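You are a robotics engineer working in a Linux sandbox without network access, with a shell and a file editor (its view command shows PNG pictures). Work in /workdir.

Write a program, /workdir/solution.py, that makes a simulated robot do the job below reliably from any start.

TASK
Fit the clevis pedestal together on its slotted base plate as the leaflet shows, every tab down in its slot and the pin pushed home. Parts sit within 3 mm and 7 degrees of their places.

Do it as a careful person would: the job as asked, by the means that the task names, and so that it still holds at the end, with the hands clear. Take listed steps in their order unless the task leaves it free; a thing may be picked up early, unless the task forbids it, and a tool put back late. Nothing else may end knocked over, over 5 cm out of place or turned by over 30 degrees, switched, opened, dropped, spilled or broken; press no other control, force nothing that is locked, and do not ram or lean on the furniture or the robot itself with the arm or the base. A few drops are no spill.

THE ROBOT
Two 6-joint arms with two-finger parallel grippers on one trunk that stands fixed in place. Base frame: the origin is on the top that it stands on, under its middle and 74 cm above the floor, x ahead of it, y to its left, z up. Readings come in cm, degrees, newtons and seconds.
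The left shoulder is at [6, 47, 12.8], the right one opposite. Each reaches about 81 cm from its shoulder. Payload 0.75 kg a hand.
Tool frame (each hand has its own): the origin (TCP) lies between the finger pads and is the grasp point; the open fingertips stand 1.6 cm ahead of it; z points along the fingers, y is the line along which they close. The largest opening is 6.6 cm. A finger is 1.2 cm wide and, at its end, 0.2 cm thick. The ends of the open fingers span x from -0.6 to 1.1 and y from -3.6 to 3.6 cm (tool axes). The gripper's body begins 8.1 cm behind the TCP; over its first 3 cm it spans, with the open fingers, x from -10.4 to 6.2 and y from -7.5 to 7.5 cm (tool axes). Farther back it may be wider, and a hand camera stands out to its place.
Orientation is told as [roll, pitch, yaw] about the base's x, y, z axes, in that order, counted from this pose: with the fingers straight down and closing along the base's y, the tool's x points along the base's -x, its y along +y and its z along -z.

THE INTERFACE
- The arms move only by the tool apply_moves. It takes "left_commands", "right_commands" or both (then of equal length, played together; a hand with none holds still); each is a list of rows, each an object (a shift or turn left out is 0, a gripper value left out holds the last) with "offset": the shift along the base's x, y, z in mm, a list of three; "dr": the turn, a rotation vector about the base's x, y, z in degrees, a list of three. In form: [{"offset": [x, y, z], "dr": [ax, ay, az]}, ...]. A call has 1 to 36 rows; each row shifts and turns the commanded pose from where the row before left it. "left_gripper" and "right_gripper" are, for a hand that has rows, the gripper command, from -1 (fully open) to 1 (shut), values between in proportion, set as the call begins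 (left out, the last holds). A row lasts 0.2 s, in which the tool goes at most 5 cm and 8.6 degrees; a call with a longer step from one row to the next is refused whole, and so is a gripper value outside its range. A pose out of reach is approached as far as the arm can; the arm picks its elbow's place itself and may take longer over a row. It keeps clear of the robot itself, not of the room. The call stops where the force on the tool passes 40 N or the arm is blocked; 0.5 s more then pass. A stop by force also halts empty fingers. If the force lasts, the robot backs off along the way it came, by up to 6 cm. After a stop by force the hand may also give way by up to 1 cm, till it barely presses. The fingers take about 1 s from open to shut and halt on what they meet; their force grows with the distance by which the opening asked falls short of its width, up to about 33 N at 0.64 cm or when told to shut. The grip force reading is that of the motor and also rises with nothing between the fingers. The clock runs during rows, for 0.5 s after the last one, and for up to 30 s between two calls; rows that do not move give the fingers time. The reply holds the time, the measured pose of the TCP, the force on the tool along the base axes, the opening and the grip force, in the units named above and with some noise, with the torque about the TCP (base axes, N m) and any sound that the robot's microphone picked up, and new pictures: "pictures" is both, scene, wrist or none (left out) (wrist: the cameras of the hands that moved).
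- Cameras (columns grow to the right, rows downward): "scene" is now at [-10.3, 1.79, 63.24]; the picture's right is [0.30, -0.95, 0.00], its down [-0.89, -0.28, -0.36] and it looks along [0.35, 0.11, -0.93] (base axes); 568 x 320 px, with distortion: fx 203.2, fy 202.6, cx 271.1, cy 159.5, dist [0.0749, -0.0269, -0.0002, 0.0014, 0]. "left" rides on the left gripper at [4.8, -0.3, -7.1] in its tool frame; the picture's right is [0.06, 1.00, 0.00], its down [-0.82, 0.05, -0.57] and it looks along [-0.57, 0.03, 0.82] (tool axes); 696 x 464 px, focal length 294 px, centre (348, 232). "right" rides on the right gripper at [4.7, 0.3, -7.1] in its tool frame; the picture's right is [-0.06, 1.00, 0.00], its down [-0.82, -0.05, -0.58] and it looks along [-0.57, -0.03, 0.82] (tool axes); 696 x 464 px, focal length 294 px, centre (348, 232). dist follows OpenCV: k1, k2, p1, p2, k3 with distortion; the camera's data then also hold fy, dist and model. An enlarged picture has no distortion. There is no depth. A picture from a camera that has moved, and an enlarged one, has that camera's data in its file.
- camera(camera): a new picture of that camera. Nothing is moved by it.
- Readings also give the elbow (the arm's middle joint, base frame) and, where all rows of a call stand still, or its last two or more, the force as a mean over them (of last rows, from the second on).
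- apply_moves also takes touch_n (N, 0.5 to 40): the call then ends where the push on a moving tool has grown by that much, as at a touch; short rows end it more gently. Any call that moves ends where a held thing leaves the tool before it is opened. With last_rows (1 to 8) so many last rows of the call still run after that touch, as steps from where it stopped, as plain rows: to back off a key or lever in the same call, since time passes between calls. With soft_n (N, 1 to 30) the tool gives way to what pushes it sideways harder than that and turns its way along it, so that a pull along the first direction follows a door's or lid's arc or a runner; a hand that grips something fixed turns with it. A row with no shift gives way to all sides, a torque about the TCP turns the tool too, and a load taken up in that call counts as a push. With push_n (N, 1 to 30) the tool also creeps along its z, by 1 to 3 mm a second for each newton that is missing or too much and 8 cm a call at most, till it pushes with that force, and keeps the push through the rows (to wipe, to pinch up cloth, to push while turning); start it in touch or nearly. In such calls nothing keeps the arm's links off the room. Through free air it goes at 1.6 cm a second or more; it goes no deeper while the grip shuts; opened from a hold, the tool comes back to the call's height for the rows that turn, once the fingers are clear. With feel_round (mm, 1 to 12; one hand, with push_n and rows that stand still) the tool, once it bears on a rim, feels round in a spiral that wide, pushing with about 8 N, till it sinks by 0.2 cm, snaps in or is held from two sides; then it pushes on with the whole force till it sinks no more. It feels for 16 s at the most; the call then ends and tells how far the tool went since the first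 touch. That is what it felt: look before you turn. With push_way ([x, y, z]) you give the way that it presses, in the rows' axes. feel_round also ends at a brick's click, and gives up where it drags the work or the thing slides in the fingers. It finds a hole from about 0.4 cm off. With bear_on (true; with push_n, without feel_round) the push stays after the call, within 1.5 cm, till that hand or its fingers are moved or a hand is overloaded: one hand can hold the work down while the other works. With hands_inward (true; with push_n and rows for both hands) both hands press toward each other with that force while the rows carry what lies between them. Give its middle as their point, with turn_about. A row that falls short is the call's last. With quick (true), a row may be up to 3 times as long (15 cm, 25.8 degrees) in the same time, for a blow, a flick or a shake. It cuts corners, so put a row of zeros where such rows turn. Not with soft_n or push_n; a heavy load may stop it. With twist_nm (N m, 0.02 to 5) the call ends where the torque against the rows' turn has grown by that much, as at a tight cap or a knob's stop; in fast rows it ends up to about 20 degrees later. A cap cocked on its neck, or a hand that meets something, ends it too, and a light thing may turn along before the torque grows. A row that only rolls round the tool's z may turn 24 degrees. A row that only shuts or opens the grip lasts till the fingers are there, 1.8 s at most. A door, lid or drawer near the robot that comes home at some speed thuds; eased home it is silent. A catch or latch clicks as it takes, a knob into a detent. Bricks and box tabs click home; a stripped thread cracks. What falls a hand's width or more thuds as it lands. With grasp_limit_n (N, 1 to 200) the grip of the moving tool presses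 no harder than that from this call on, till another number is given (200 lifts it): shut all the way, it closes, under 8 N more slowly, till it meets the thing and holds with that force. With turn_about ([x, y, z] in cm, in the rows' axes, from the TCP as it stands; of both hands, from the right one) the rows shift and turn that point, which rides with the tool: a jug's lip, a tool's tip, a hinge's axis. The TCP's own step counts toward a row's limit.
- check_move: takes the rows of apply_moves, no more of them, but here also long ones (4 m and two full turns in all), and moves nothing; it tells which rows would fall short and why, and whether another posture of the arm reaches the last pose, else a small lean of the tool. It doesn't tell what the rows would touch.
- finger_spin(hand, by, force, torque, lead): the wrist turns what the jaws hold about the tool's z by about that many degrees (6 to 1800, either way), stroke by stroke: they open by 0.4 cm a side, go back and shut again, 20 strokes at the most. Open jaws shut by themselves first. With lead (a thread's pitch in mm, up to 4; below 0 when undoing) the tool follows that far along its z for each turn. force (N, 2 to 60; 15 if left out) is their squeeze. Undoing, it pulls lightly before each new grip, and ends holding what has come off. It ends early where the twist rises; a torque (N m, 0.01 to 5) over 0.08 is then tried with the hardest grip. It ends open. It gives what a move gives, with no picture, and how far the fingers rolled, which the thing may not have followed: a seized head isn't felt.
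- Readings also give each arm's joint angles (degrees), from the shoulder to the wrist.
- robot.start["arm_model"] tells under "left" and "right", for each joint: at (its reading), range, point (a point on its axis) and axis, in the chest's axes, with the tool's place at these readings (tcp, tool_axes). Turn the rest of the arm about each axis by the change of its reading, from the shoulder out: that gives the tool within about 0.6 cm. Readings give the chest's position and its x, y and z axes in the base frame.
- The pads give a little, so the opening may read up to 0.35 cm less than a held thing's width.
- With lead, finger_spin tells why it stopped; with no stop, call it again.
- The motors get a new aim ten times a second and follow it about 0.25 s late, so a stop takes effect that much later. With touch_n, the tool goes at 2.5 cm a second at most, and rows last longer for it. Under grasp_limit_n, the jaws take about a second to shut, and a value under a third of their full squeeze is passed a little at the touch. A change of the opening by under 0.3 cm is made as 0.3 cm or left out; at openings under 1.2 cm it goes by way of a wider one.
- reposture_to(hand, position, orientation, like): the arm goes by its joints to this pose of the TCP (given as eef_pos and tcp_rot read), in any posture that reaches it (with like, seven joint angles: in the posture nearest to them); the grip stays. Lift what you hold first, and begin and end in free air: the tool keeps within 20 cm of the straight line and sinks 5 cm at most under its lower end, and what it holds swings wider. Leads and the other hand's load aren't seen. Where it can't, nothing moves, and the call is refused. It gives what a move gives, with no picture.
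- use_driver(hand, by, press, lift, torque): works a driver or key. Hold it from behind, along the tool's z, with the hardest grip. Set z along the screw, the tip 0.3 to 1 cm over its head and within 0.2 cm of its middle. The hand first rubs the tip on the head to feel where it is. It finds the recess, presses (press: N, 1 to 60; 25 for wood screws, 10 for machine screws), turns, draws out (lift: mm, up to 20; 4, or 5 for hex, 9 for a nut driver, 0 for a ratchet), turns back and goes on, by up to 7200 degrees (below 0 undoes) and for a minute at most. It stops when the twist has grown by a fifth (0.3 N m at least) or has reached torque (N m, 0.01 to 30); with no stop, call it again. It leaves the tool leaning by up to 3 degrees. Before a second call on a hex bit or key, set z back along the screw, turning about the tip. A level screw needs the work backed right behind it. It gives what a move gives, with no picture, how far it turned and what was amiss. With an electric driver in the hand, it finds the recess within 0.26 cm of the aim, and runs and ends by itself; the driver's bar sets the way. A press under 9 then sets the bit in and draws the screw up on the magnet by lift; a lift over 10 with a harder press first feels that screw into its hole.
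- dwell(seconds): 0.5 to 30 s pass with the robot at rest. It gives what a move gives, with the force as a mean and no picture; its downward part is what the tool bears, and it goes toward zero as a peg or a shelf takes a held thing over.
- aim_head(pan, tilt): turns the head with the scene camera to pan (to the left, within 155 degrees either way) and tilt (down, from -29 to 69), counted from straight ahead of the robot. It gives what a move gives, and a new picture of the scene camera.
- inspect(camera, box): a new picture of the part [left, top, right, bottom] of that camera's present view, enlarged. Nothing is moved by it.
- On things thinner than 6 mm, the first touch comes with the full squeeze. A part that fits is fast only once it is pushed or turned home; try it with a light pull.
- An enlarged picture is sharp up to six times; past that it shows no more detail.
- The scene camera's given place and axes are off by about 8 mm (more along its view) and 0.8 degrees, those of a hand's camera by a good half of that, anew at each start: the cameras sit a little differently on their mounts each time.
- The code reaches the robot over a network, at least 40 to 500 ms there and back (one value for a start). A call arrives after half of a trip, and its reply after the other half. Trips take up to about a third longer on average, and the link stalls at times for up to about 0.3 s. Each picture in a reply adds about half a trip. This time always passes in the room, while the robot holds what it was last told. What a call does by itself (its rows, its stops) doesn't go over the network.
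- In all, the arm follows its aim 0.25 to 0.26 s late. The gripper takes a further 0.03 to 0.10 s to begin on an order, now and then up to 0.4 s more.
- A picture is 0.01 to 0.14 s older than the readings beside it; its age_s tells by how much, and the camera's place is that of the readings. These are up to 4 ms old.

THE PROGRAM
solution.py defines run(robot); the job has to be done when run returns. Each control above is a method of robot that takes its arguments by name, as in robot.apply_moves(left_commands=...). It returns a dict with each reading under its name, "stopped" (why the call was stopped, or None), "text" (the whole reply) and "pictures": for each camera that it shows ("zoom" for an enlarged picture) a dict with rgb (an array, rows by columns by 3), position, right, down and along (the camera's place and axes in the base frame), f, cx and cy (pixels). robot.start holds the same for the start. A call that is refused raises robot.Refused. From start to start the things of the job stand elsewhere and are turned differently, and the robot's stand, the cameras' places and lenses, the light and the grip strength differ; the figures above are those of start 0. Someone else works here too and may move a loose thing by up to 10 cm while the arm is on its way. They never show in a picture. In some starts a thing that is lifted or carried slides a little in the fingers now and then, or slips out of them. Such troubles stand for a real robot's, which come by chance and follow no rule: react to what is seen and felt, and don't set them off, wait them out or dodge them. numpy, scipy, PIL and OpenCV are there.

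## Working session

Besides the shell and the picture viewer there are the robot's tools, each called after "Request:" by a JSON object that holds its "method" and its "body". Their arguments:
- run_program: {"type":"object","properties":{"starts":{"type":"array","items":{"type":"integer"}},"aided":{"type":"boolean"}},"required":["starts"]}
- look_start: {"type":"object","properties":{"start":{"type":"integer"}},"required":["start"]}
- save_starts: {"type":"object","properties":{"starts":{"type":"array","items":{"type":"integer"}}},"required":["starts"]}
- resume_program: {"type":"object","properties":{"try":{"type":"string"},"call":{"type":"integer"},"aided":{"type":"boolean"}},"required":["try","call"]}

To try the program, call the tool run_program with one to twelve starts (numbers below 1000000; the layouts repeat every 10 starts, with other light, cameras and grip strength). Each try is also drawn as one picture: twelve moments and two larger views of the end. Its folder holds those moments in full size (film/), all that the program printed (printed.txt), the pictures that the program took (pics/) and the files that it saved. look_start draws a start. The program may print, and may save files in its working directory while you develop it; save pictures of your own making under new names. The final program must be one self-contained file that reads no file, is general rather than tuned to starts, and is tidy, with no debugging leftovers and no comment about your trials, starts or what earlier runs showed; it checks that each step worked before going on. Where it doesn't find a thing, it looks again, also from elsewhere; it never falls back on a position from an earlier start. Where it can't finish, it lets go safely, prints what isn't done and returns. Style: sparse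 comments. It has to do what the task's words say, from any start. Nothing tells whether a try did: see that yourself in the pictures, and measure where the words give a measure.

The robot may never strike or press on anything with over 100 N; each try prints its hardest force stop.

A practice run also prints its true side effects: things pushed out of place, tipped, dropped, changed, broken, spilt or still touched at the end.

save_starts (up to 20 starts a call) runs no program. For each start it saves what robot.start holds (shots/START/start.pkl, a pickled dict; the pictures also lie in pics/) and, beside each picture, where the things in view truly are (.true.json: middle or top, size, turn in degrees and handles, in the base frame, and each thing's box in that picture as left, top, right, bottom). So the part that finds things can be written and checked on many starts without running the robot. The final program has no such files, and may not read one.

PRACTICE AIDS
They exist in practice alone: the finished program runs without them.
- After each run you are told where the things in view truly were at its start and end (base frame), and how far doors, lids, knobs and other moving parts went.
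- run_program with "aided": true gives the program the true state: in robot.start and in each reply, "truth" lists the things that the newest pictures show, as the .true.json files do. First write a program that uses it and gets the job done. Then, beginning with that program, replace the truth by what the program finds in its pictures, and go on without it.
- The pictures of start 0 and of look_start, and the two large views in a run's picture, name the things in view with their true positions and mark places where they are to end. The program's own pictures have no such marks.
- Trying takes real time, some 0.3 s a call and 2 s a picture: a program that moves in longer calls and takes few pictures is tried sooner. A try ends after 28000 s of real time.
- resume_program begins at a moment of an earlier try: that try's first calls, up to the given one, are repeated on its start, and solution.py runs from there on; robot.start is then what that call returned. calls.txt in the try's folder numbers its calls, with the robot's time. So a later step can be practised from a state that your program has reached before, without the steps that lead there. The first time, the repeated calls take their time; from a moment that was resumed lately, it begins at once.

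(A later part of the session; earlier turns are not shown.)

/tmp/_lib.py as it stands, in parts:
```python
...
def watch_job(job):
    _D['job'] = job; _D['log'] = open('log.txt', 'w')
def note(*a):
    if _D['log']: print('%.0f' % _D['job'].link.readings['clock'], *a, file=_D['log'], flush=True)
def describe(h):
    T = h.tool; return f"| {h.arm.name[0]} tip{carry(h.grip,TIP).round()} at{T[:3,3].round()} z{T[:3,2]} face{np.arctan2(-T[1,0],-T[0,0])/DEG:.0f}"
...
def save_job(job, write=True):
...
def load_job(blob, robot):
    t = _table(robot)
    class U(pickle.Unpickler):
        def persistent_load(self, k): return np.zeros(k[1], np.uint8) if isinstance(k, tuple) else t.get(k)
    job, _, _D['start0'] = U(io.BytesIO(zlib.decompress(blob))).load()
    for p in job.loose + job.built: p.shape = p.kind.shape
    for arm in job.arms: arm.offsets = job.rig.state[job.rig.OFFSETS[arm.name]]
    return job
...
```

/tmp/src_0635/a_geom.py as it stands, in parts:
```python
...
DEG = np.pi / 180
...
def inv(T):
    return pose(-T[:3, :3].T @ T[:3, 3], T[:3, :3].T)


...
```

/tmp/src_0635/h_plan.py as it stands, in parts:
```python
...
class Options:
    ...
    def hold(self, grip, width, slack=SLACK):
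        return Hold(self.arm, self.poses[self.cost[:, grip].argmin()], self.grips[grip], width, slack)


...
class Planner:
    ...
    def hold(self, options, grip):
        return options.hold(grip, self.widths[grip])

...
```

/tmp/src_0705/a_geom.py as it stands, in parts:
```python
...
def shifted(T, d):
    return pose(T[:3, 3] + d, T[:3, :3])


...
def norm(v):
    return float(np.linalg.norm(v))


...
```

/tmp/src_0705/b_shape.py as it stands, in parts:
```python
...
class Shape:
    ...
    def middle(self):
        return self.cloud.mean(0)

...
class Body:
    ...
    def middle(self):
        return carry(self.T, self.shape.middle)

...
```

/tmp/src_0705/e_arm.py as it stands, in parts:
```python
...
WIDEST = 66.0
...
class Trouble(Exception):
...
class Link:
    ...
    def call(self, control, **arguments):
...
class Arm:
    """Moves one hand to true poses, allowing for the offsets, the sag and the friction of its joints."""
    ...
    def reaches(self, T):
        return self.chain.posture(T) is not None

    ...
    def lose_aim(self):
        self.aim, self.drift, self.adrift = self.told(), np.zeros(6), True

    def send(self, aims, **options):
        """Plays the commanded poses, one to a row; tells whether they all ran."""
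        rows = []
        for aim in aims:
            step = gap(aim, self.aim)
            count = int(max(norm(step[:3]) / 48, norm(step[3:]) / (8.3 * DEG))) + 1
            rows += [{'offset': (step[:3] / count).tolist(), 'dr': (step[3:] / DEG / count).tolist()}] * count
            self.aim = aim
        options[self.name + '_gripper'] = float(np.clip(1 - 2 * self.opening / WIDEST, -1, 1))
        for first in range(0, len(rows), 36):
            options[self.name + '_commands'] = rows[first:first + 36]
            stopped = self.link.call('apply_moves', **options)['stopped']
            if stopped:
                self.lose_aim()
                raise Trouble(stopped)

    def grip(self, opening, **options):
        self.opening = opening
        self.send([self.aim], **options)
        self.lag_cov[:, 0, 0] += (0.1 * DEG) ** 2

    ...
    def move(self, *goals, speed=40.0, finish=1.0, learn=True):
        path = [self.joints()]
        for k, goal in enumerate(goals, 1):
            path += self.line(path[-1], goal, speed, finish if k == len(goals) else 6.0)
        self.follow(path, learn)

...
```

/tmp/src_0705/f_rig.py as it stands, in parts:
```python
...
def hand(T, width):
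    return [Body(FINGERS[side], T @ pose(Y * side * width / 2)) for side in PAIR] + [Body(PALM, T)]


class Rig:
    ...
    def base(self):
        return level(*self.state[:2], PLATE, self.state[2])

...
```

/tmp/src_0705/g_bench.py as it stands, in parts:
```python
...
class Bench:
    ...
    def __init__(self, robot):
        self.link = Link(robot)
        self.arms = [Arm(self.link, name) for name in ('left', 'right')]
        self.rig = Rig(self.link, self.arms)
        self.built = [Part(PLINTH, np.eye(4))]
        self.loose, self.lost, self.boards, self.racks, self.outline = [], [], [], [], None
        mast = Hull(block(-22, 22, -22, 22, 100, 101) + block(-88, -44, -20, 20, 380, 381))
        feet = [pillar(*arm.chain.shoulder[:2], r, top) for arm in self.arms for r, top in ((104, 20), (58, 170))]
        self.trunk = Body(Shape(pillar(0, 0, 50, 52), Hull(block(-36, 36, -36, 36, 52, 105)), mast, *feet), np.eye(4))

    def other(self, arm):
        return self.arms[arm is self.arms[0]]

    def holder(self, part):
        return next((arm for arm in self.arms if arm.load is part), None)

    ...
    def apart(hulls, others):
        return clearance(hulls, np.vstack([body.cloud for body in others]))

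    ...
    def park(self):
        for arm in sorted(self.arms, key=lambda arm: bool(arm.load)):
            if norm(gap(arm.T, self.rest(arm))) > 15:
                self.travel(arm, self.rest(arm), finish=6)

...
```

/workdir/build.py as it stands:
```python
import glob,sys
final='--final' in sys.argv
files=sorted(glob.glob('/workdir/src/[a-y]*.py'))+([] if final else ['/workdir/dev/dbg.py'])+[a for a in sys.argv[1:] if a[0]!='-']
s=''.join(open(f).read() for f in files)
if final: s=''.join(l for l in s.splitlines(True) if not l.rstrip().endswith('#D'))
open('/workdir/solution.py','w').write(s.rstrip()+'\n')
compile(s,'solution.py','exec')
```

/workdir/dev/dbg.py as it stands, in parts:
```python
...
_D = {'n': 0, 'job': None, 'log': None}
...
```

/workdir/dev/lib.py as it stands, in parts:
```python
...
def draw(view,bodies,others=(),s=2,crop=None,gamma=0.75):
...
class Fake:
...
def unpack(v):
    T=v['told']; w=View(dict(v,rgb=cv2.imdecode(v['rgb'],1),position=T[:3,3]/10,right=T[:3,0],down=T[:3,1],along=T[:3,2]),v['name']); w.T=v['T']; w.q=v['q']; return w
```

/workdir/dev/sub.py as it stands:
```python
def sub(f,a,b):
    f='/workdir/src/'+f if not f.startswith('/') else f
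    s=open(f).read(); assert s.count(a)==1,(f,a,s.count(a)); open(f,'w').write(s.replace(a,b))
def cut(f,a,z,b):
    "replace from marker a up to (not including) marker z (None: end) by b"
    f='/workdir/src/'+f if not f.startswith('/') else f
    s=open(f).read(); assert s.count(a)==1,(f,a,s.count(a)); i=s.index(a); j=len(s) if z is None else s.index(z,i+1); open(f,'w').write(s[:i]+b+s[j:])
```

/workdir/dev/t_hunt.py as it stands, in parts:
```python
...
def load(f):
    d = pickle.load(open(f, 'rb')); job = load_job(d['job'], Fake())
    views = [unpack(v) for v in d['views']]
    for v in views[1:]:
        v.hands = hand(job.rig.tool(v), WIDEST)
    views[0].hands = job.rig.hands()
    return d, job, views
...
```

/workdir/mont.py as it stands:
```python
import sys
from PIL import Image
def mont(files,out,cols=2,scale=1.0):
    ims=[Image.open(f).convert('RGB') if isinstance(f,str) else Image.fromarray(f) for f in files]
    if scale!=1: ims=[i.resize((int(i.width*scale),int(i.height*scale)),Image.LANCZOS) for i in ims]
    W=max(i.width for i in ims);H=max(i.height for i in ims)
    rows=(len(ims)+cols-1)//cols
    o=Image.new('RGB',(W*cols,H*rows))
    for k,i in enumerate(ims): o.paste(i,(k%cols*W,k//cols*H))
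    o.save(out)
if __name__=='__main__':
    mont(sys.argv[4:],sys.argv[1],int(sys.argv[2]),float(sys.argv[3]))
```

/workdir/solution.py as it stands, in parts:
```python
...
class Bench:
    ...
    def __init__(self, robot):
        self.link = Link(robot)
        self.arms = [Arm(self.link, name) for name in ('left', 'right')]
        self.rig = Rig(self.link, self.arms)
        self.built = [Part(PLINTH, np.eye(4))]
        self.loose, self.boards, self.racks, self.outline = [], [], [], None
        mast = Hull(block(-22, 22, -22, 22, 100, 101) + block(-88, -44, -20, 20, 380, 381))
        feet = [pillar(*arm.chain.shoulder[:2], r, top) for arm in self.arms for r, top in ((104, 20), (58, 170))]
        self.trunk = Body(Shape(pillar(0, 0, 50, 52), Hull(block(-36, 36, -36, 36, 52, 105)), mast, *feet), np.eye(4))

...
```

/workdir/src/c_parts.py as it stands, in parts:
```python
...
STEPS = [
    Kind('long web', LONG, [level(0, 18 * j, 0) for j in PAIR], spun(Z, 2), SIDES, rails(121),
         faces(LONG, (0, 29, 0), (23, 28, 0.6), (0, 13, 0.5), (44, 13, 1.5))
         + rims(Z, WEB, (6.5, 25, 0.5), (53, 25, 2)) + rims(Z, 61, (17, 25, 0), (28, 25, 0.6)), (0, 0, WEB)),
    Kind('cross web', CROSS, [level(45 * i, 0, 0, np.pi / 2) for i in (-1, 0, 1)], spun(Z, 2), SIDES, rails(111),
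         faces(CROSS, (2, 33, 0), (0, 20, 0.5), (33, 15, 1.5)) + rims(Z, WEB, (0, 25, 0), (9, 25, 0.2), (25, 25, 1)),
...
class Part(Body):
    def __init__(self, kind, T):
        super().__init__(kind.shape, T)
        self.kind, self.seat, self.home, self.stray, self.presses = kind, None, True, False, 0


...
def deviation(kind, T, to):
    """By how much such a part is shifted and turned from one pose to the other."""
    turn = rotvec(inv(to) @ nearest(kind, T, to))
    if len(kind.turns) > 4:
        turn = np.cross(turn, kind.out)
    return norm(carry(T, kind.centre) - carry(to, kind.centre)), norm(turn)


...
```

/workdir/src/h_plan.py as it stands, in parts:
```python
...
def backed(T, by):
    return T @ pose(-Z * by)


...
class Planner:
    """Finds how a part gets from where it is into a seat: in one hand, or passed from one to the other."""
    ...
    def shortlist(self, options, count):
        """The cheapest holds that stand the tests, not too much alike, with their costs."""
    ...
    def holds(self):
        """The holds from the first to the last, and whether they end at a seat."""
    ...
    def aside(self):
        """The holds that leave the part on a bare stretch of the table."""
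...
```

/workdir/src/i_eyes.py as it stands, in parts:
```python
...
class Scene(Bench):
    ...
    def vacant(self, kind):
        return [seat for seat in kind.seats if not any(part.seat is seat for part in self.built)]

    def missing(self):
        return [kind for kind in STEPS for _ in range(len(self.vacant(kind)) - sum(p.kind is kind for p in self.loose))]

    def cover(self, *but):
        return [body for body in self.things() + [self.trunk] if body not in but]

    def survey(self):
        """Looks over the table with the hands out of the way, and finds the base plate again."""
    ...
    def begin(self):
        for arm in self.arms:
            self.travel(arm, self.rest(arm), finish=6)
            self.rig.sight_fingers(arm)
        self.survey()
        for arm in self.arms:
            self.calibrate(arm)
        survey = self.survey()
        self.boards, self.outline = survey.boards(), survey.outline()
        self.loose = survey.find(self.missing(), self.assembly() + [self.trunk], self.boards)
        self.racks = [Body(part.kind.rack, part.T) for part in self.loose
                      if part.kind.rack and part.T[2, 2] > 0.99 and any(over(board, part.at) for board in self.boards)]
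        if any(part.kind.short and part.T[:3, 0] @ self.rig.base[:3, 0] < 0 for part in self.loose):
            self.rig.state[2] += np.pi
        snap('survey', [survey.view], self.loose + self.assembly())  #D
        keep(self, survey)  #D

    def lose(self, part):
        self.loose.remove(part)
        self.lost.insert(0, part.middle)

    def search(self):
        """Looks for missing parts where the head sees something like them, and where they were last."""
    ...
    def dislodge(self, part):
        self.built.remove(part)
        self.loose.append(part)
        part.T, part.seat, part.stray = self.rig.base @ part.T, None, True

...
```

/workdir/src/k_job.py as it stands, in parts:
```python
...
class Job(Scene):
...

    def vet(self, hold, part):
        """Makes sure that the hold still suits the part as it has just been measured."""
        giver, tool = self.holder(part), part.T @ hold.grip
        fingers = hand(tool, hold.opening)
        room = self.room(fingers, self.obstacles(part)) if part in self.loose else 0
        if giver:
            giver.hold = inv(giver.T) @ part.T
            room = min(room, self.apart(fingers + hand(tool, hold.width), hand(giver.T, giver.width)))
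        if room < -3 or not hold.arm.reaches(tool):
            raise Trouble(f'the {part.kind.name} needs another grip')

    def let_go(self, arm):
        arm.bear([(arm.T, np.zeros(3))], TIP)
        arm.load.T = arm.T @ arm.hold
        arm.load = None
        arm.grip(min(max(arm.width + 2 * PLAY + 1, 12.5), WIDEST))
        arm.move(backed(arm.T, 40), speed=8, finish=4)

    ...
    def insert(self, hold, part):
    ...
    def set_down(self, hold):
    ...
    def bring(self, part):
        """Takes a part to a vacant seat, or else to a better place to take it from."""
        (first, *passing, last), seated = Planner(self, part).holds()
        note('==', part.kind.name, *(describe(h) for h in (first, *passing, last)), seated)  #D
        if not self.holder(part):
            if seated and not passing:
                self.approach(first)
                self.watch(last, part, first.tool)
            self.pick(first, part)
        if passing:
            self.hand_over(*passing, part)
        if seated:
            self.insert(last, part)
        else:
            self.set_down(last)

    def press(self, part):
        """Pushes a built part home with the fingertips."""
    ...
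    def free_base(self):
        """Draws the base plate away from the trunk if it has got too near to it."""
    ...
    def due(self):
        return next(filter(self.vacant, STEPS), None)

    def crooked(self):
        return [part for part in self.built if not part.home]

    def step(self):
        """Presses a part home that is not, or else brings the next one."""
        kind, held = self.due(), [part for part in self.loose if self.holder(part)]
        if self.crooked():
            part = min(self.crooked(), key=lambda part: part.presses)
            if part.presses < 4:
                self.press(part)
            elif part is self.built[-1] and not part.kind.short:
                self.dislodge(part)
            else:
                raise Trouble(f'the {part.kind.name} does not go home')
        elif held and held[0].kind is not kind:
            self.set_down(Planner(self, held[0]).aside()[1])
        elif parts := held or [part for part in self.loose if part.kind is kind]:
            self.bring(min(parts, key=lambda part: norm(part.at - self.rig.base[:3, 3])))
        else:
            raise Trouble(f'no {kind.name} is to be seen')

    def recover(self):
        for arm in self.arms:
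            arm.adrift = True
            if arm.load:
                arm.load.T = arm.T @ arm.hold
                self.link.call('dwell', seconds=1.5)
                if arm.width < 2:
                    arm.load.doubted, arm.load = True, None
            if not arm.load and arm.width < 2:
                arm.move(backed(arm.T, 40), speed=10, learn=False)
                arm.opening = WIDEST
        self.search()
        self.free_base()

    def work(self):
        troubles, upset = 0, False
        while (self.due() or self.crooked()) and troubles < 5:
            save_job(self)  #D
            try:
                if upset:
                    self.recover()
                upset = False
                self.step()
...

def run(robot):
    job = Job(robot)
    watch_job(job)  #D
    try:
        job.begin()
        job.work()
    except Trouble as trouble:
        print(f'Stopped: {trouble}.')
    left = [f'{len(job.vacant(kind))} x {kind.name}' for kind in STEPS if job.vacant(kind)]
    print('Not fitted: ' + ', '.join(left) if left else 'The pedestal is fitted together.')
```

```bash
cd /workdir && python - <<'EOF'
exec(open('/workdir/dev/sub.py').read())
cut('k_job.py','    def vet(self, hold, part):','    def let_go(self, arm):','''    def vet(self, hold, part):
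        """Makes sure that the hold still suits the part as it has just been measured."""
        giver, tool = self.holder(part), part.T @ hold.grip
        changed = np.greater(deviation(part.kind, part.T, hold.T), (20, 12 * DEG)).any()
        if giver:
            giver.hold = inv(giver.T) @ part.T
            changed |= self.apart(hand(tool, hold.opening) + hand(tool, hold.width), hand(giver.T, giver.width)) < 0.3
        if changed or not hold.arm.reaches(tool):
            raise Trouble(f'the {part.kind.name} needs another grip')

''')
cut('k_job.py','    def step(self):','def run(robot):','''    def step(self):
        """Looks for what is missing, presses home what is not, or else brings the next part."""
        kind, held = self.due(), [part for part in self.loose if self.holder(part)]
        parts = held or [part for part in self.loose if part.kind is kind]
        fallen = [part for part in parts if part.stray and not held]
        if self.missing() and not held and (self.searches < 2 or not parts):
            self.search()
        elif fallen:
            self.bring(max(fallen, key=lambda part: part.middle[2]))
        elif self.crooked():
            self.straighten(min(self.crooked(), key=lambda part: part.presses))
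        elif parts[0].kind is not kind:
            self.unload()
        else:
            self.bring(min(parts, key=lambda part: norm(part.at - self.rig.base[:3, 3]) + 100 * part.tries))

    def straighten(self, part):
        if part.presses < 4:
            self.press(part)
        elif STEPS.index(part.kind) == max(STEPS.index(other.kind) for other in self.built[1:]):
            self.dislodge(part)
        else:
            raise Trouble(f'the {part.kind.name} does not go home')

    def unload(self):
        for part in [arm.load for arm in self.arms if arm.load]:
            self.set_down(Planner(self, part).aside()[1])

    def recover(self, troubles):
        """Sees what the hands still hold; if troubles go on, finds the base plate again and starts afresh."""
        self.link.call('dwell', seconds=1.5)
        for arm in self.arms:
            if arm.load:
                arm.load.T = arm.T @ arm.hold
            if arm.width < 2:
                part, arm.load = arm.load, None
                if part in self.loose and not self.holder(part):
                    self.lose(part)
                arm.move(backed(shifted(arm.T, 20 * Z), 25), speed=10, learn=False)
                arm.opening = WIDEST
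            elif not arm.load and not arm.opening or arm.load and arm.load is self.other(arm).load:
                self.let_go(arm)
        if troubles > 1:
            self.survey()
            self.free_base()
        if troubles % 4 == 0:
            self.unload()

    def work(self):
        """Goes on step by step, as long as that gets the job further now and then."""
        best = steps = troubles = 0
        upset = False
        while (self.due() or self.crooked()) and steps < 25:
            save_job(self)  #D
            try:
                steps += 1
                if upset:
                    self.recover(troubles)
                upset = False
                self.step()
            except Trouble as trouble:
                note('TROUBLE', trouble)  #D
                print(f'Trying anew, since {trouble}.')
                troubles, upset = troubles + 1, True
            if len(self.built) > best:
                best, steps, troubles = len(self.built), 0, int(upset)


''')
sub('k_job.py','''        (first, *passing, last), seated = Planner(self, part).holds()
''','''        part.tries += 1
        (first, *passing, last), seated = Planner(self, part).holds()
''')
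sub('k_job.py','''        arm.load.T = arm.T @ arm.hold
        arm.load = None
''','''        if arm.load:
            arm.load.T, arm.load = arm.T @ arm.hold, None
''')
sub('c_parts.py','''        self.kind, self.seat, self.home, self.stray, self.presses = kind, None, True, False, 0
''','''        self.kind, self.seat, self.home, self.stray, self.tries, self.presses = kind, None, True, False, 0, 0
''')
sub('i_eyes.py','''        self.lost.insert(0, part.middle)
''','''        self.lost, self.searches = [part.middle] + self.lost, 0
''')
sub('i_eyes.py','''        survey = self.survey()
        scene = self.missing()''','''        survey, self.searches = self.survey(), self.searches + 1
        scene = self.missing()''')
sub('g_bench.py','''        self.loose, self.lost, self.boards, self.racks, self.outline = [], [], [], [], None
''','''        self.loose, self.boards, self.racks, self.outline = [], [], [], None
        self.lost, self.searches = [], 0
''')
EOF
python dev/t_plan2.py 2>&1 | cut -c1-170
```

```text
32/pan0152.pkl long web [-0.13 -0.97 -0.19] cost 6.0 True away [ 0.  0. 40.] t 15.0
      | r tip[15. -8. 25.] at[ 130. -171.   31.] z[ 0.22 -0.08 -0.97] face37 w 61.0 8.0
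      | r tip[15. -8. 25.] at[259. -88.  59.] z[-0.    0.75 -0.66] face20 w 61.0 8.0
      | l tip[ 0.  0. 29.] at[266. -60.  69.] z[ 0.   -0.75 -0.66] face-171 w 5.0 8.0
      | l tip[ 0.  0. 29.] at[128. -41.  50.] z[-0.02 -0.5  -0.87] face-93 w 5.0 3.5
33/pan0147.pkl long web [ 0. -1. -0.] cost 6.9 True away [ 0.  0. 40.] t 14.0
      | r tip[17. -2. 25.] at[166. -25.  22.] z[-0.  0. -1.] face67 w 61.0 8.0
      | r tip[17. -2. 25.] at[ 237. -118.   62.] z[ 0.    0.71 -0.71] face-169 w 61.0 8.0
      | l tip[ 0.  0. 29.] at[258. -90.  70.] z[ 0.   -0.71 -0.71] face0 w 5.0 8.0
      | l tip[ 0.  0. 29.] at[126.   2.  50.] z[ 0.03  0.26 -0.97] face-98 w 5.0 3.5
36/pan0217.pkl long web [ 0.   -1.    0.01] cost 9.0 True away [ 0.  0. 40.] t 9.4
      | r tip[53. -2. 25.] at[ 191. -100.   22.] z[-0.01  0.   -1.  ] face96 w 50.0 8.0
      | r tip[53. -2. 25.] at[251.   6.  65.] z[-0.    0.71 -0.71] face0 w 50.0 8.0
      | l tip[ 0.  0. 29.] at[304.  29.  69.] z[ 0.   -0.71 -0.71] face0 w 5.0 8.0
      | l tip[ 0.  0. 29.] at[186. -21.  51.] z[ 0.  0. -1.] face-84 w 5.0 3.5
38/pan0518.pkl end gusset [0.24 0.   0.97] cost 1.4 True away [ 0.  0. 40.] t 0.8
      | l tip[ 5.  0. 12.] at[172.  49.  40.] z[-0.   -0.02 -1.  ] face-91 w 5.0 8.0
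      | l tip[ 5.  0. 12.] at[172.  47.  34.] z[-0.   -0.26 -0.97] face-90 w 5.0 3.5
14/pan0403.pkl threaded boss [-0.99  0.16  0.01] cost 5.7 True away [ 0.  0. 40.] t 22.2
      | l tip[-3.  0.  6.] at[316. 149.  17.] z[-0.4  -0.57 -0.71] face43 w 22.0 8.0
      | l tip[-3.  0.  6.] at[140.  83.  25.] z[-0.08 -0.7  -0.71] face-96 w 22.0 3.5
14/pan0497.pkl top plate [ 0. -0.  1.] cost 1.2 True away [ 0.  0. 40.] t 1.3
      | l tip[11.  0.  6.] at[146. 203.  31.] z[-0. -0. -1.] face-90 w 56.0 8.0
      | l tip[11.  0.  6.] at[177. -20.  69.] z[-0.  0. -1.] face-96 w 56.0 3.5
14/pan0544.pkl clevis lug [ 0. -0.  1.] cost 1.5 True away [ 0.  0. 40.] t 0.1
      | l tip[ 0.  0. 27.] at[ 52. 269.  55.] z[-0.  0. -1.] face-180 w 6.0 8.0
      | l tip[ 0.  0. 27.] at[182.   7. 105.] z[ 0.  0. -1.] face-6 w 6.0 3.5
14/pan0589.pkl clevis lug [-0.39 -0.92 -0.03] cost 7.4 True away [ 0.  0. 40.] t 17.4
      | l tip[ 1. -0. 20.] at[ 99. 272.  33.] z[ 0.12 -0.04 -0.99] face-4 w 51.5 8.0
      | l tip[ 1. -0. 20.] at[237. 235.  67.] z[ 0.   -0.75 -0.66] face-171 w 51.5 8.0
      | r tip[12.  0. 18.] at[227. 207.  62.] z[-0.    0.75 -0.66] face-160 w 6.0 8.0
      | r tip[12.  0. 18.] at[196. -21.  95.] z[-0.26  0.03 -0.97] face-6 w 6.0 3.5
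14/pan0641.pkl clevis pin [-0.09  0.04  1.  ] cost 0.9 True away [ 0.  0. 40.] t 0.1
      | r tip[-7.  0.  5.] at[170. -47.  79.] z[-0.06 -0.08 -1.  ] face79 w 24 8.0
      | r tip[-7.  0.  5.] at[175. -35.  99.] z[ 0. -0. -1.] face84 w 24 3.5
17/pan0377.pkl end gusset [-0.12  0.99  0.06] cost 6.4 True away [ 0.  0. 40.] t 25.3
      | l tip[-9. -1. 19.] at[ 50. 143.  24.] z[-0.1  -0.11 -0.99] face-111 w 49.5 8.0
      | l tip[-9. -1. 19.] at[ 251. -184.   68.] z[-0.   -0.74 -0.67] face-15 w 49.5 8.0
      | r tip[ 5.  0. 12.] at[ 262. -208.   65.] z[ 0.    0.74 -0.67] face171 w 5.0 8.0
      | r tip[ 5.  0. 12.] at[139. -78.  34.] z[ 0.1   0.37 -0.92] face75 w 5.0 3.5
17/pan0457.pkl end gusset no grip suits the end gusset t 16.9
17/pan0508.pkl threaded boss [-0.   -0.01  1.  ] cost 0.8 True away [ 0.  0. 40.] t 0.6
      | l tip[0. 0. 4.] at[302. 126.  26.] z[-0.01  0.01 -1.  ] face-55 w 22.0 8.0
      | l tip[0. 0. 4.] at[134.  81.  26.] z[ 0.  0. -1.] face-75 w 22.0 3.5
17/pan0557.pkl threaded boss [0.01 0.   1.  ] cost 0.8 True away [ 0.  0. 40.] t 0.5
      | l tip[0. 0. 4.] at[241. 139.  26.] z[-0.01  0.01 -1.  ] face-56 w 22.0 8.0
      | l tip[0. 0. 4.] at[134.  81.  26.] z[ 0.  0. -1.] face-75 w 22.0 3.5
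17/pan0606.pkl threaded boss [-0.    0.02  1.  ] cost 0.8 True away [ 0.  0. 40.] t 0.8
      | l tip[0. 0. 4.] at[231. 266.  26.] z[-0.01  0.01 -1.  ] face-54 w 22.0 8.0
      | l tip[0. 0. 4.] at[134.  81.  26.] z[ 0.  0. -1.] face-75 w 22.0 3.5
17/pan0702.pkl clevis lug [-0.01 -0.01  1.  ] cost 1.1 True away [ 0.  0. 40.] t 0.1
      | l tip[ 0.  0. 27.] at[ 98. 162.  54.] z[-0.    0.01 -1.  ] face-114 w 6.0 8.0
      | l tip[ 0.  0. 27.] at[165.   7. 105.] z[ 0.  0. -1.] face-15 w 6.0 3.5
17/pan0775.pkl clevis pin [-0.16  0.16  0.97] cost 1.3 True away [ 0.  0. 40.] t 0.5
      | r tip[-6.  0.  5.] at[129.  78.  28.] z[ 0.11  0.09 -0.99] face84 w 24 8.0
      | r tip[-6.  0.  5.] at[151. -36.  99.] z[ 0.07  0.25 -0.97] face75 w 24 3.5
13/pan0125.pkl long web [ 0. -0.  1.] cost 1.0 True away [ 0.  0. 40.] t 0.1
      | l tip[ 0.  0. 29.] at[127. -11.  57.] z[-0. -0. -1.] face-101 w 5.0 8.0
      | l tip[ 0.  0. 29.] at[126.   5.  51.] z[ 0.  0. -1.] face-97 w 5.0 3.5
13/pan0168.pkl long web [ 0. -0.  1.] cost 1.1 True away [ 0.  0. 40.] t 0.1
      | r tip[ 0.  0. 29.] at[ 141. -171.   70.] z[-0. -0. -1.] face18 w 5.0 8.0
      | r tip[ 0.  0. 29.] at[127.  11.  51.] z[ 0.  0. -1.] face83 w 5.0 3.5
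13/pan0207.pkl cross web [-0. -1.  0.] cost 8.5 True away [ 0.  0. 40.] t 28.7
      | r tip[ 0.  2. 25.] at[ 156. -238.   36.] z[-0.  0. -1.] face1 w 50.0 8.0
      | r tip[ 0.  2. 25.] at[ 257. -111.   68.] z[ 0.    0.71 -0.71] face5 w 50.0 8.0
      | l tip[33.  0. 15.] at[291. -95.  65.] z[-0.   -0.71 -0.71] face0 w 5.0 8.0
      | l tip[33.  0. 15.] at[188.  46.  37.] z[-0.13  0.02 -0.99] face-7 w 5.0 3.5
13/pan0246.pkl cross web [-0.01 -0.    1.  ] cost 1.4 True away [ 0.  0. 40.] t 0.5
      | r tip[ 2.  0. 33.] at[ 141. -309.   61.] z[-0.01 -0.   -1.  ] face0 w 5.0 8.0
      | r tip[ 2.  0. 33.] at[139. -39.  55.] z[ 0.  0. -1.] face-7 w 5.0 3.5
13/pan0386.pkl end gusset [-0.    0.01  1.  ] cost 0.9 True away [ 0.  0. 40.] t 0.1
      | l tip[-5.  0. 18.] at[146.  78.  46.] z[-0.01 -0.   -1.  ] face-91 w 5.0 8.0
      | l tip[-5.  0. 18.] at[152.  66.  40.] z[ 0.  0. -1.] face-97 w 5.0 3.5
13/pan0435.pkl threaded boss [ 0. -0.  1.] cost 0.8 True away [ 0.  0. 40.] t 0.8
      | l tip[0. 0. 4.] at[188. 121.  26.] z[ 0. -0. -1.] face-73 w 22.0 8.0
      | l tip[0. 0. 4.] at[108.  87.  26.] z[ 0.  0. -1.] face-67 w 22.0 3.5
13/pan0485.pkl threaded boss [-0.01 -0.   -1.  ] cost 6.7 True away [ 0.  0. 40.] t 166.9
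      | r tip[2. 0. 8.] at[ 76. 128.  21.] z[ 0.09  0.49 -0.87] face79 w 22.0 8.0
      | r tip[2. 0. 8.] at[255. 138. 151.] z[ 0.    0.96 -0.28] face-50 w 22.0 8.0
      | l tip[1. 0. 5.] at[257. 165. 155.] z[ 0.   -0.96 -0.28] face-8 w 22.0 8.0
      | l tip[1. 0. 5.] at[109.  86.  26.] z[-0.08  0.1  -0.99] face-52 w 22.0 3.5
13/pan0523.pkl threaded boss [-0.01  0.    1.  ] cost 0.8 True away [ 0.  0. 40.] t 0.4
      | l tip[0. 0. 4.] at[286. 263.  25.] z[ 0.01  0.   -1.  ] face-42 w 22.0 8.0
      | l tip[0. 0. 4.] at[108.  87.  26.] z[ 0.  0. -1.] face-67 w 22.0 3.5
13/pan0571.pkl top plate [ 0.39 -0.14  0.91] cost 1.3 True away [ 0.  0. 40.] t 0.2
      | l tip[ 9.  0. -6.] at[134.  24.  50.] z[ 0.16  0.11 -0.98] face-101 w 56.0 8.0
      | l tip[ 9.  0. -6.] at[146.  17.  69.] z[-0.03 -0.26 -0.97] face-97 w 56.0 3.5
13/pan0616.pkl clevis lug [-0. -0.  1.] cost 1.2 True away [ 0.  0. 40.] t 0.1
      | l tip[ 0.  0. 27.] at[ 70. 233.  69.] z[-0. -0. -1.] face-150 w 6.0 8.0
      | l tip[ 0.  0. 27.] at[149.  18. 105.] z[ 0.  0. -1.] face-7 w 6.0 3.5
13/pan0676.pkl clevis lug [-0.15  0.92 -0.36] cost 5.6 True away [ 0.  0. 40.] t 9.4
      | r tip[ 0. -8. 10.] at[117. -21.  31.] z[-0.01  0.18 -0.98] face40 w 43.0 8.0
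      | r tip[ 0. -8. 10.] at[ 255. -121.   51.] z[ 0.    0.79 -0.61] face-90 w 43.0 8.0
      | l tip[ 0.  0. 27.] at[258. -85.  70.] z[ 0.   -0.79 -0.61] face-0 w 6.0 8.0
      | l tip[ 0.  0. 27.] at[149.  18. 105.] z[ 0.  0. -1.] face-7 w 6.0 3.5
13/pan0731.pkl clevis pin [ 0.   -0.14  0.99] cost 1.0 True away [ 0.  0. 40.] t 0.1
      | r tip[-7.  0.  5.] at[130.  47.  30.] z[-0.12  0.02 -0.99] face83 w 24 8.0
      | r tip[-7.  0.  5.] at[141. -23.  99.] z[ 0. -0. -1.] face83 w 24 3.5
17/pan0256.pkl cross web no grip suits the cross web t 28.3
```

```bash
cd /workdir && cat > dev/t_case.py <<'EOF'
exec(open('/workdir/dev/lib.py').read())
cases = {}
for f in sorted(glob.glob('/workdir/dev/cases*.pkl')): cases.update(pickle.load(open(f, 'rb')))
name = sys.argv[1]; job = load_job(cases[name + '.pkl'], Fake()); part = job.loose[-1]
d = pickle.load(open('/workdir/runs/028_start' + name + '.pkl', 'rb'))
views = [unpack(v) for v in d['views']]
print(part.T, inv(job.rig.base) @ part.T)
ims = [cv2.resize(draw(v, [part], job.cover(part), s=1), (696, 464))[::-1, ::-1] for v in views[1:5]]
cv2.imwrite('/tmp/a.png', np.vstack([np.hstack(ims[:2]), np.hstack(ims[-2:])])[..., ::-1])
pl = Planner(job, part)
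for arm in job.arms:
    print(arm.name, [(round(c, 1), describe(h)) for c, h in pl.shortlist(pl.starts[arm], 5)], pl.starts[arm].away)
EOF
python dev/t_case.py 17/pan0256
```

```text
[[   1.     -0.      0.    134.68]
 [   0.      0.54   -0.84 -268.95]
 [  -0.      0.84    0.54   22.41]
 [   0.      0.      0.      1.  ]] [[   0.27    0.52   -0.81 -261.8 ]
 [  -0.96    0.14   -0.22  -45.78]
 [  -0.      0.84    0.54   16.41]
 [   0.      0.      0.      1.  ]]
left [] [ 0.  0. 40.]
right [] [ 0.  0. 40.]
```

View /tmp/a.png

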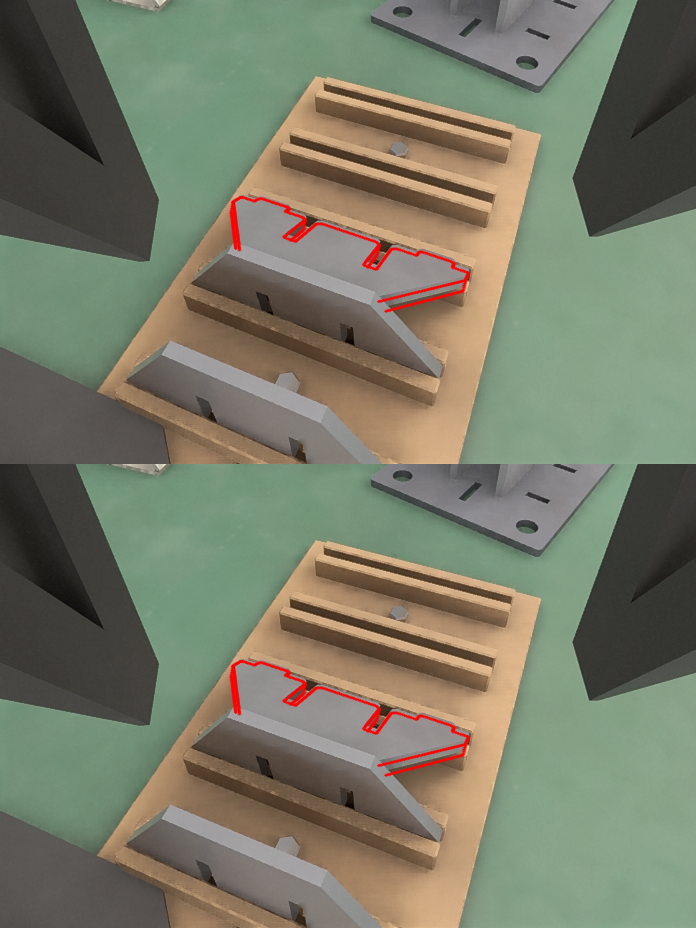

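```bash
cd /workdir && python - <<'EOF'
exec(open('/workdir/dev/sub.py').read())
cut('k_job.py','    def step(self):','    def straighten(self, part):','''    def remoteness(self, part):
        """Puts parts on the base plate first, and those last that have been tried in vain."""
        distance = norm((part.middle - self.rig.base[:3, 3])[:2])
        return 0 if part.stray and distance < 130 else distance + 300 * (1 + part.tries - part.stray)

    def step(self):
        """Looks for what is missing, presses home what is not, or else brings the next part."""
        kind, held = self.due(), [part for part in self.loose if self.holder(part)]
        part = min(held or [part for part in self.loose if part.kind is kind], key=self.remoteness, default=None)
        if self.missing() and not held and (self.searches < 2 or not part):
            self.search()
        elif self.crooked() and (held or not part or self.remoteness(part)):
            self.straighten(min(self.crooked(), key=lambda part: part.presses))
        elif part.kind is kind:
            self.bring(part)
        else:
            self.unload()

''')
s=open('src/k_job.py').read()
s=s[:s.index('def run(robot):')].rstrip('\n')+'''

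    def finish(self):
        """Sets down what is still held and takes the hands away."""
        for _ in range(3):
            with suppress(Trouble):
                self.check_hands()
                self.unload()
                return self.park()


def run(robot):
    job = Job(robot)
    watch_job(job)  #D
    job.work()
    job.finish()
    left = [f'{len(job.vacant(kind))} x {kind.name} not fitted' for kind in STEPS if job.vacant(kind)]
    left += [f'a {part.kind.name} not home' for part in job.crooked()]
    print('Not done: ' + ', '.join(left) + '.' if left else 'The pedestal is fitted together.')
'''
open('src/k_job.py','w').write(s)
cut('k_job.py','    def recover(self, troubles):','    def work(self):','''    def check_hands(self):
        """Sees what the hands still hold, and frees fingers that have shut on nothing or on the wrong thing."""
        self.link.call('dwell', seconds=1.5)
        for arm in (arm for arm in self.arms if not arm.opening):
            part = arm.load
            if part:
                part.T = arm.T @ arm.hold
            if arm.width < 2:
                arm.load = None
                if part in self.loose and not self.holder(part):
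                    self.lose(part)
                arm.move(backed(shifted(arm.T, 20 * Z), 25), speed=10, learn=False)
                arm.grip(WIDEST)
            elif part not in self.loose or part is self.other(arm).load:
                self.let_go(arm)

    def recover(self, troubles):
        """If troubles go on, finds the base plate again, and now and then takes the load afresh."""
        self.check_hands()
        if troubles > 1:
            self.survey()
            self.free_base()
        if troubles % 4 == 0:
            self.unload()

''')
sub('k_job.py','''        if self.missing() and not held and (self.searches < 2 or not part):
''','''        if self.outline is None:
            self.begin()
        elif self.missing() and not held and (self.searches < 2 or not part):
''')
EOF
sed -n '/def remoteness/,$p' src/k_job.py; python build.py && python dev/lint.py
```

```text
    def remoteness(self, part):
        """Puts parts on the base plate first, and those last that have been tried in vain."""
        distance = norm((part.middle - self.rig.base[:3, 3])[:2])
        return 0 if part.stray and distance < 130 else distance + 300 * (1 + part.tries - part.stray)

    def step(self):
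        """Looks for what is missing, presses home what is not, or else brings the next part."""
        kind, held = self.due(), [part for part in self.loose if self.holder(part)]
        part = min(held or [part for part in self.loose if part.kind is kind], key=self.remoteness, default=None)
        if self.outline is None:
            self.begin()
        elif self.missing() and not held and (self.searches < 2 or not part):
            self.search()
        elif self.crooked() and (held or not part or self.remoteness(part)):
            self.straighten(min(self.crooked(), key=lambda part: part.presses))
        elif part.kind is kind:
            self.bring(part)
        else:
            self.unload()

    def straighten(self, part):
        if part.presses < 4:
            self.press(part)
        elif STEPS.index(part.kind) == max(STEPS.index(other.kind) for other in self.built[1:]):
            self.dislodge(part)
        else:
            raise Trouble(f'the {part.kind.name} does not go home')

    def unload(self):
        for part in [arm.load for arm in self.arms if arm.load]:
            self.set_down(Planner(self, part).aside()[1])

    def check_hands(self):
        """Sees what the hands still hold, and frees fingers that have shut on nothing or on the wrong thing."""
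        self.link.call('dwell', seconds=1.5)
        for arm in (arm for arm in self.arms if not arm.opening):
            part = arm.load
            if part:
                part.T = arm.T @ arm.hold
            if arm.width < 2:
                arm.load = None
                if part in self.loose and not self.holder(part):
                    self.lose(part)
                arm.move(backed(shifted(arm.T, 20 * Z), 25), speed=10, learn=False)
                arm.grip(WIDEST)
            elif part not in self.loose or part is self.other(arm).load:
                self.let_go(arm)

    def recover(self, troubles):
        """If troubles go on, finds the base plate again, and now and then takes the load afresh."""
        self.check_hands()
        if troubles > 1:
            self.survey()
            self.free_base()
        if troubles % 4 == 0:
            self.unload()

    def work(self):
        """Goes on step by step, as long as that gets the job further now and then."""
        best = steps = troubles = 0
        upset = False
        while (self.due() or self.crooked()) and steps < 25:
            save_job(self)  #D
            try:
                steps += 1
                if upset:
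                    self.recover(troubles)
                upset = False
                self.step()
            except Trouble as trouble:
                note('TROUBLE', trouble)  #D
                print(f'Trying anew, since {trouble}.')
                troubles, upset = troubles + 1, True
            if len(self.built) > best:
                best, steps, troubles = len(self.built), 0, int(upset)

    def finish(self):
        """Sets down what is still held and takes the hands away."""
        for _ in range(3):
            with suppress(Trouble):
                self.check_hands()
                self.unload()
                return self.park()


def run(robot):
    job = Job(robot)
    watch_job(job)  #D
    job.work()
    job.finish()
    left = [f'{len(job.vacant(kind))} x {kind.name} not fitted' for kind in STEPS if job.vacant(kind)]
    left += [f'a {part.kind.name} not home' for part in job.crooked()]
    print('Not done: ' + ', '.join(left) + '.' if left else 'The pedestal is fitted together.')
unused in hides {'eye'}
unused in enter {'attempt'}
attr? 694 part sum
once: ['persistent_id', 'base64', 'load_job', 'os', 'reducer_override', 'persistent_load']
long: [1151, 1543, 2382, 2391, 2397, 2399, 2403, 2436]
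```

```bash
cd /workdir && python - <<'EOF'
exec(open('/workdir/dev/sub.py').read())
sub('e_arm.py','''            if stopped:
                self.lose_aim()
                raise Trouble(stopped)
''','''            if stopped or self.load and self.width < 2:
                self.lose_aim()
                raise Trouble(stopped or f'the {self.name} hand has lost its load')
''')
EOF
cat > dev/x_slip.py <<'EOF'
# deliberate releases in mid-carry, to practise the recovery
_run, _follow, _pick = run, Arm.follow, Job.pick
_S = {}
def pick(self, hold, part):
    _S['left'] = None
    _pick(self, hold, part)
    name = part.kind.name
    if not part.stray and part.tries == 1 and _S['rng'].random() < _S['p'].get(name, 0):
        _S['left'] = int(_S['rng'].integers(2, 22))
def follow(self, path, learn):
    if not self.load or _S.get('left') is None: return _follow(self, path, learn)
    n = _S['left']
    if n >= len(path) - 1:
        _S['left'] = max(n - len(path) + 1, 0)
        if _S['left'] < 8: _S['left'] = 0
        return _follow(self, path, learn)
    _S['left'] = None
    if n: _follow(self, path[:n + 1], learn)
    self.opening = min(self.width + 12, WIDEST)
    _follow(self, path[n:n + 4], False)
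    note('DROP', self.load.kind.name, (self.T @ self.hold)[:3, 3])
    self.grip(0)
    self.lose_aim()
    raise Trouble('released')
def run(robot):
    key = [round(float(v), 2) for v in robot.start['pictures']['scene']['position']]
    _S['rng'] = np.random.default_rng(int(abs(sum(key)) * 1e4) + SEED)
    _S['p'] = {} if str(key) in PLAIN else CHANCE
    _D['cap'] = CAP
    Job.pick, Arm.follow = pick, follow
    _run(robot)
EOF
python - <<'EOF'
import json,glob
for s in (32,33,36,38):
    f=sorted(glob.glob(f'/workdir/runs/028_start{s}/pics/*scene*.json'))[0]; d=json.load(open(f)); print(s,f,d['position'])
EOF
```

```text
32 /workdir/runs/028_start32/pics/000_scene.json [-10.05, -0.51, 63.24]
33 /workdir/runs/028_start33/pics/000_scene.json [-10.19, -1.4, 63.24]
36 /workdir/runs/028_start36/pics/000_scene.json [-8.97, 0.17, 64.11]
38 /workdir/runs/028_start38/pics/000_scene.json [-10.15, 1.18, 63.24]
```

```bash
cd /workdir && cat > /tmp/cfg.py <<'EOF'
SEED, CAP = 0, 480
PLAIN = ['[-10.05, -0.51, 63.24]', '[-10.19, -1.4, 63.24]', '[-8.97, 0.17, 64.11]', '[-10.15, 1.18, 63.24]']
CHANCE = {'long web': 0.6, 'cross web': 0.8}
EOF
python build.py dev/x_slip.py /tmp/cfg.py
```

```text
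(no output)
```

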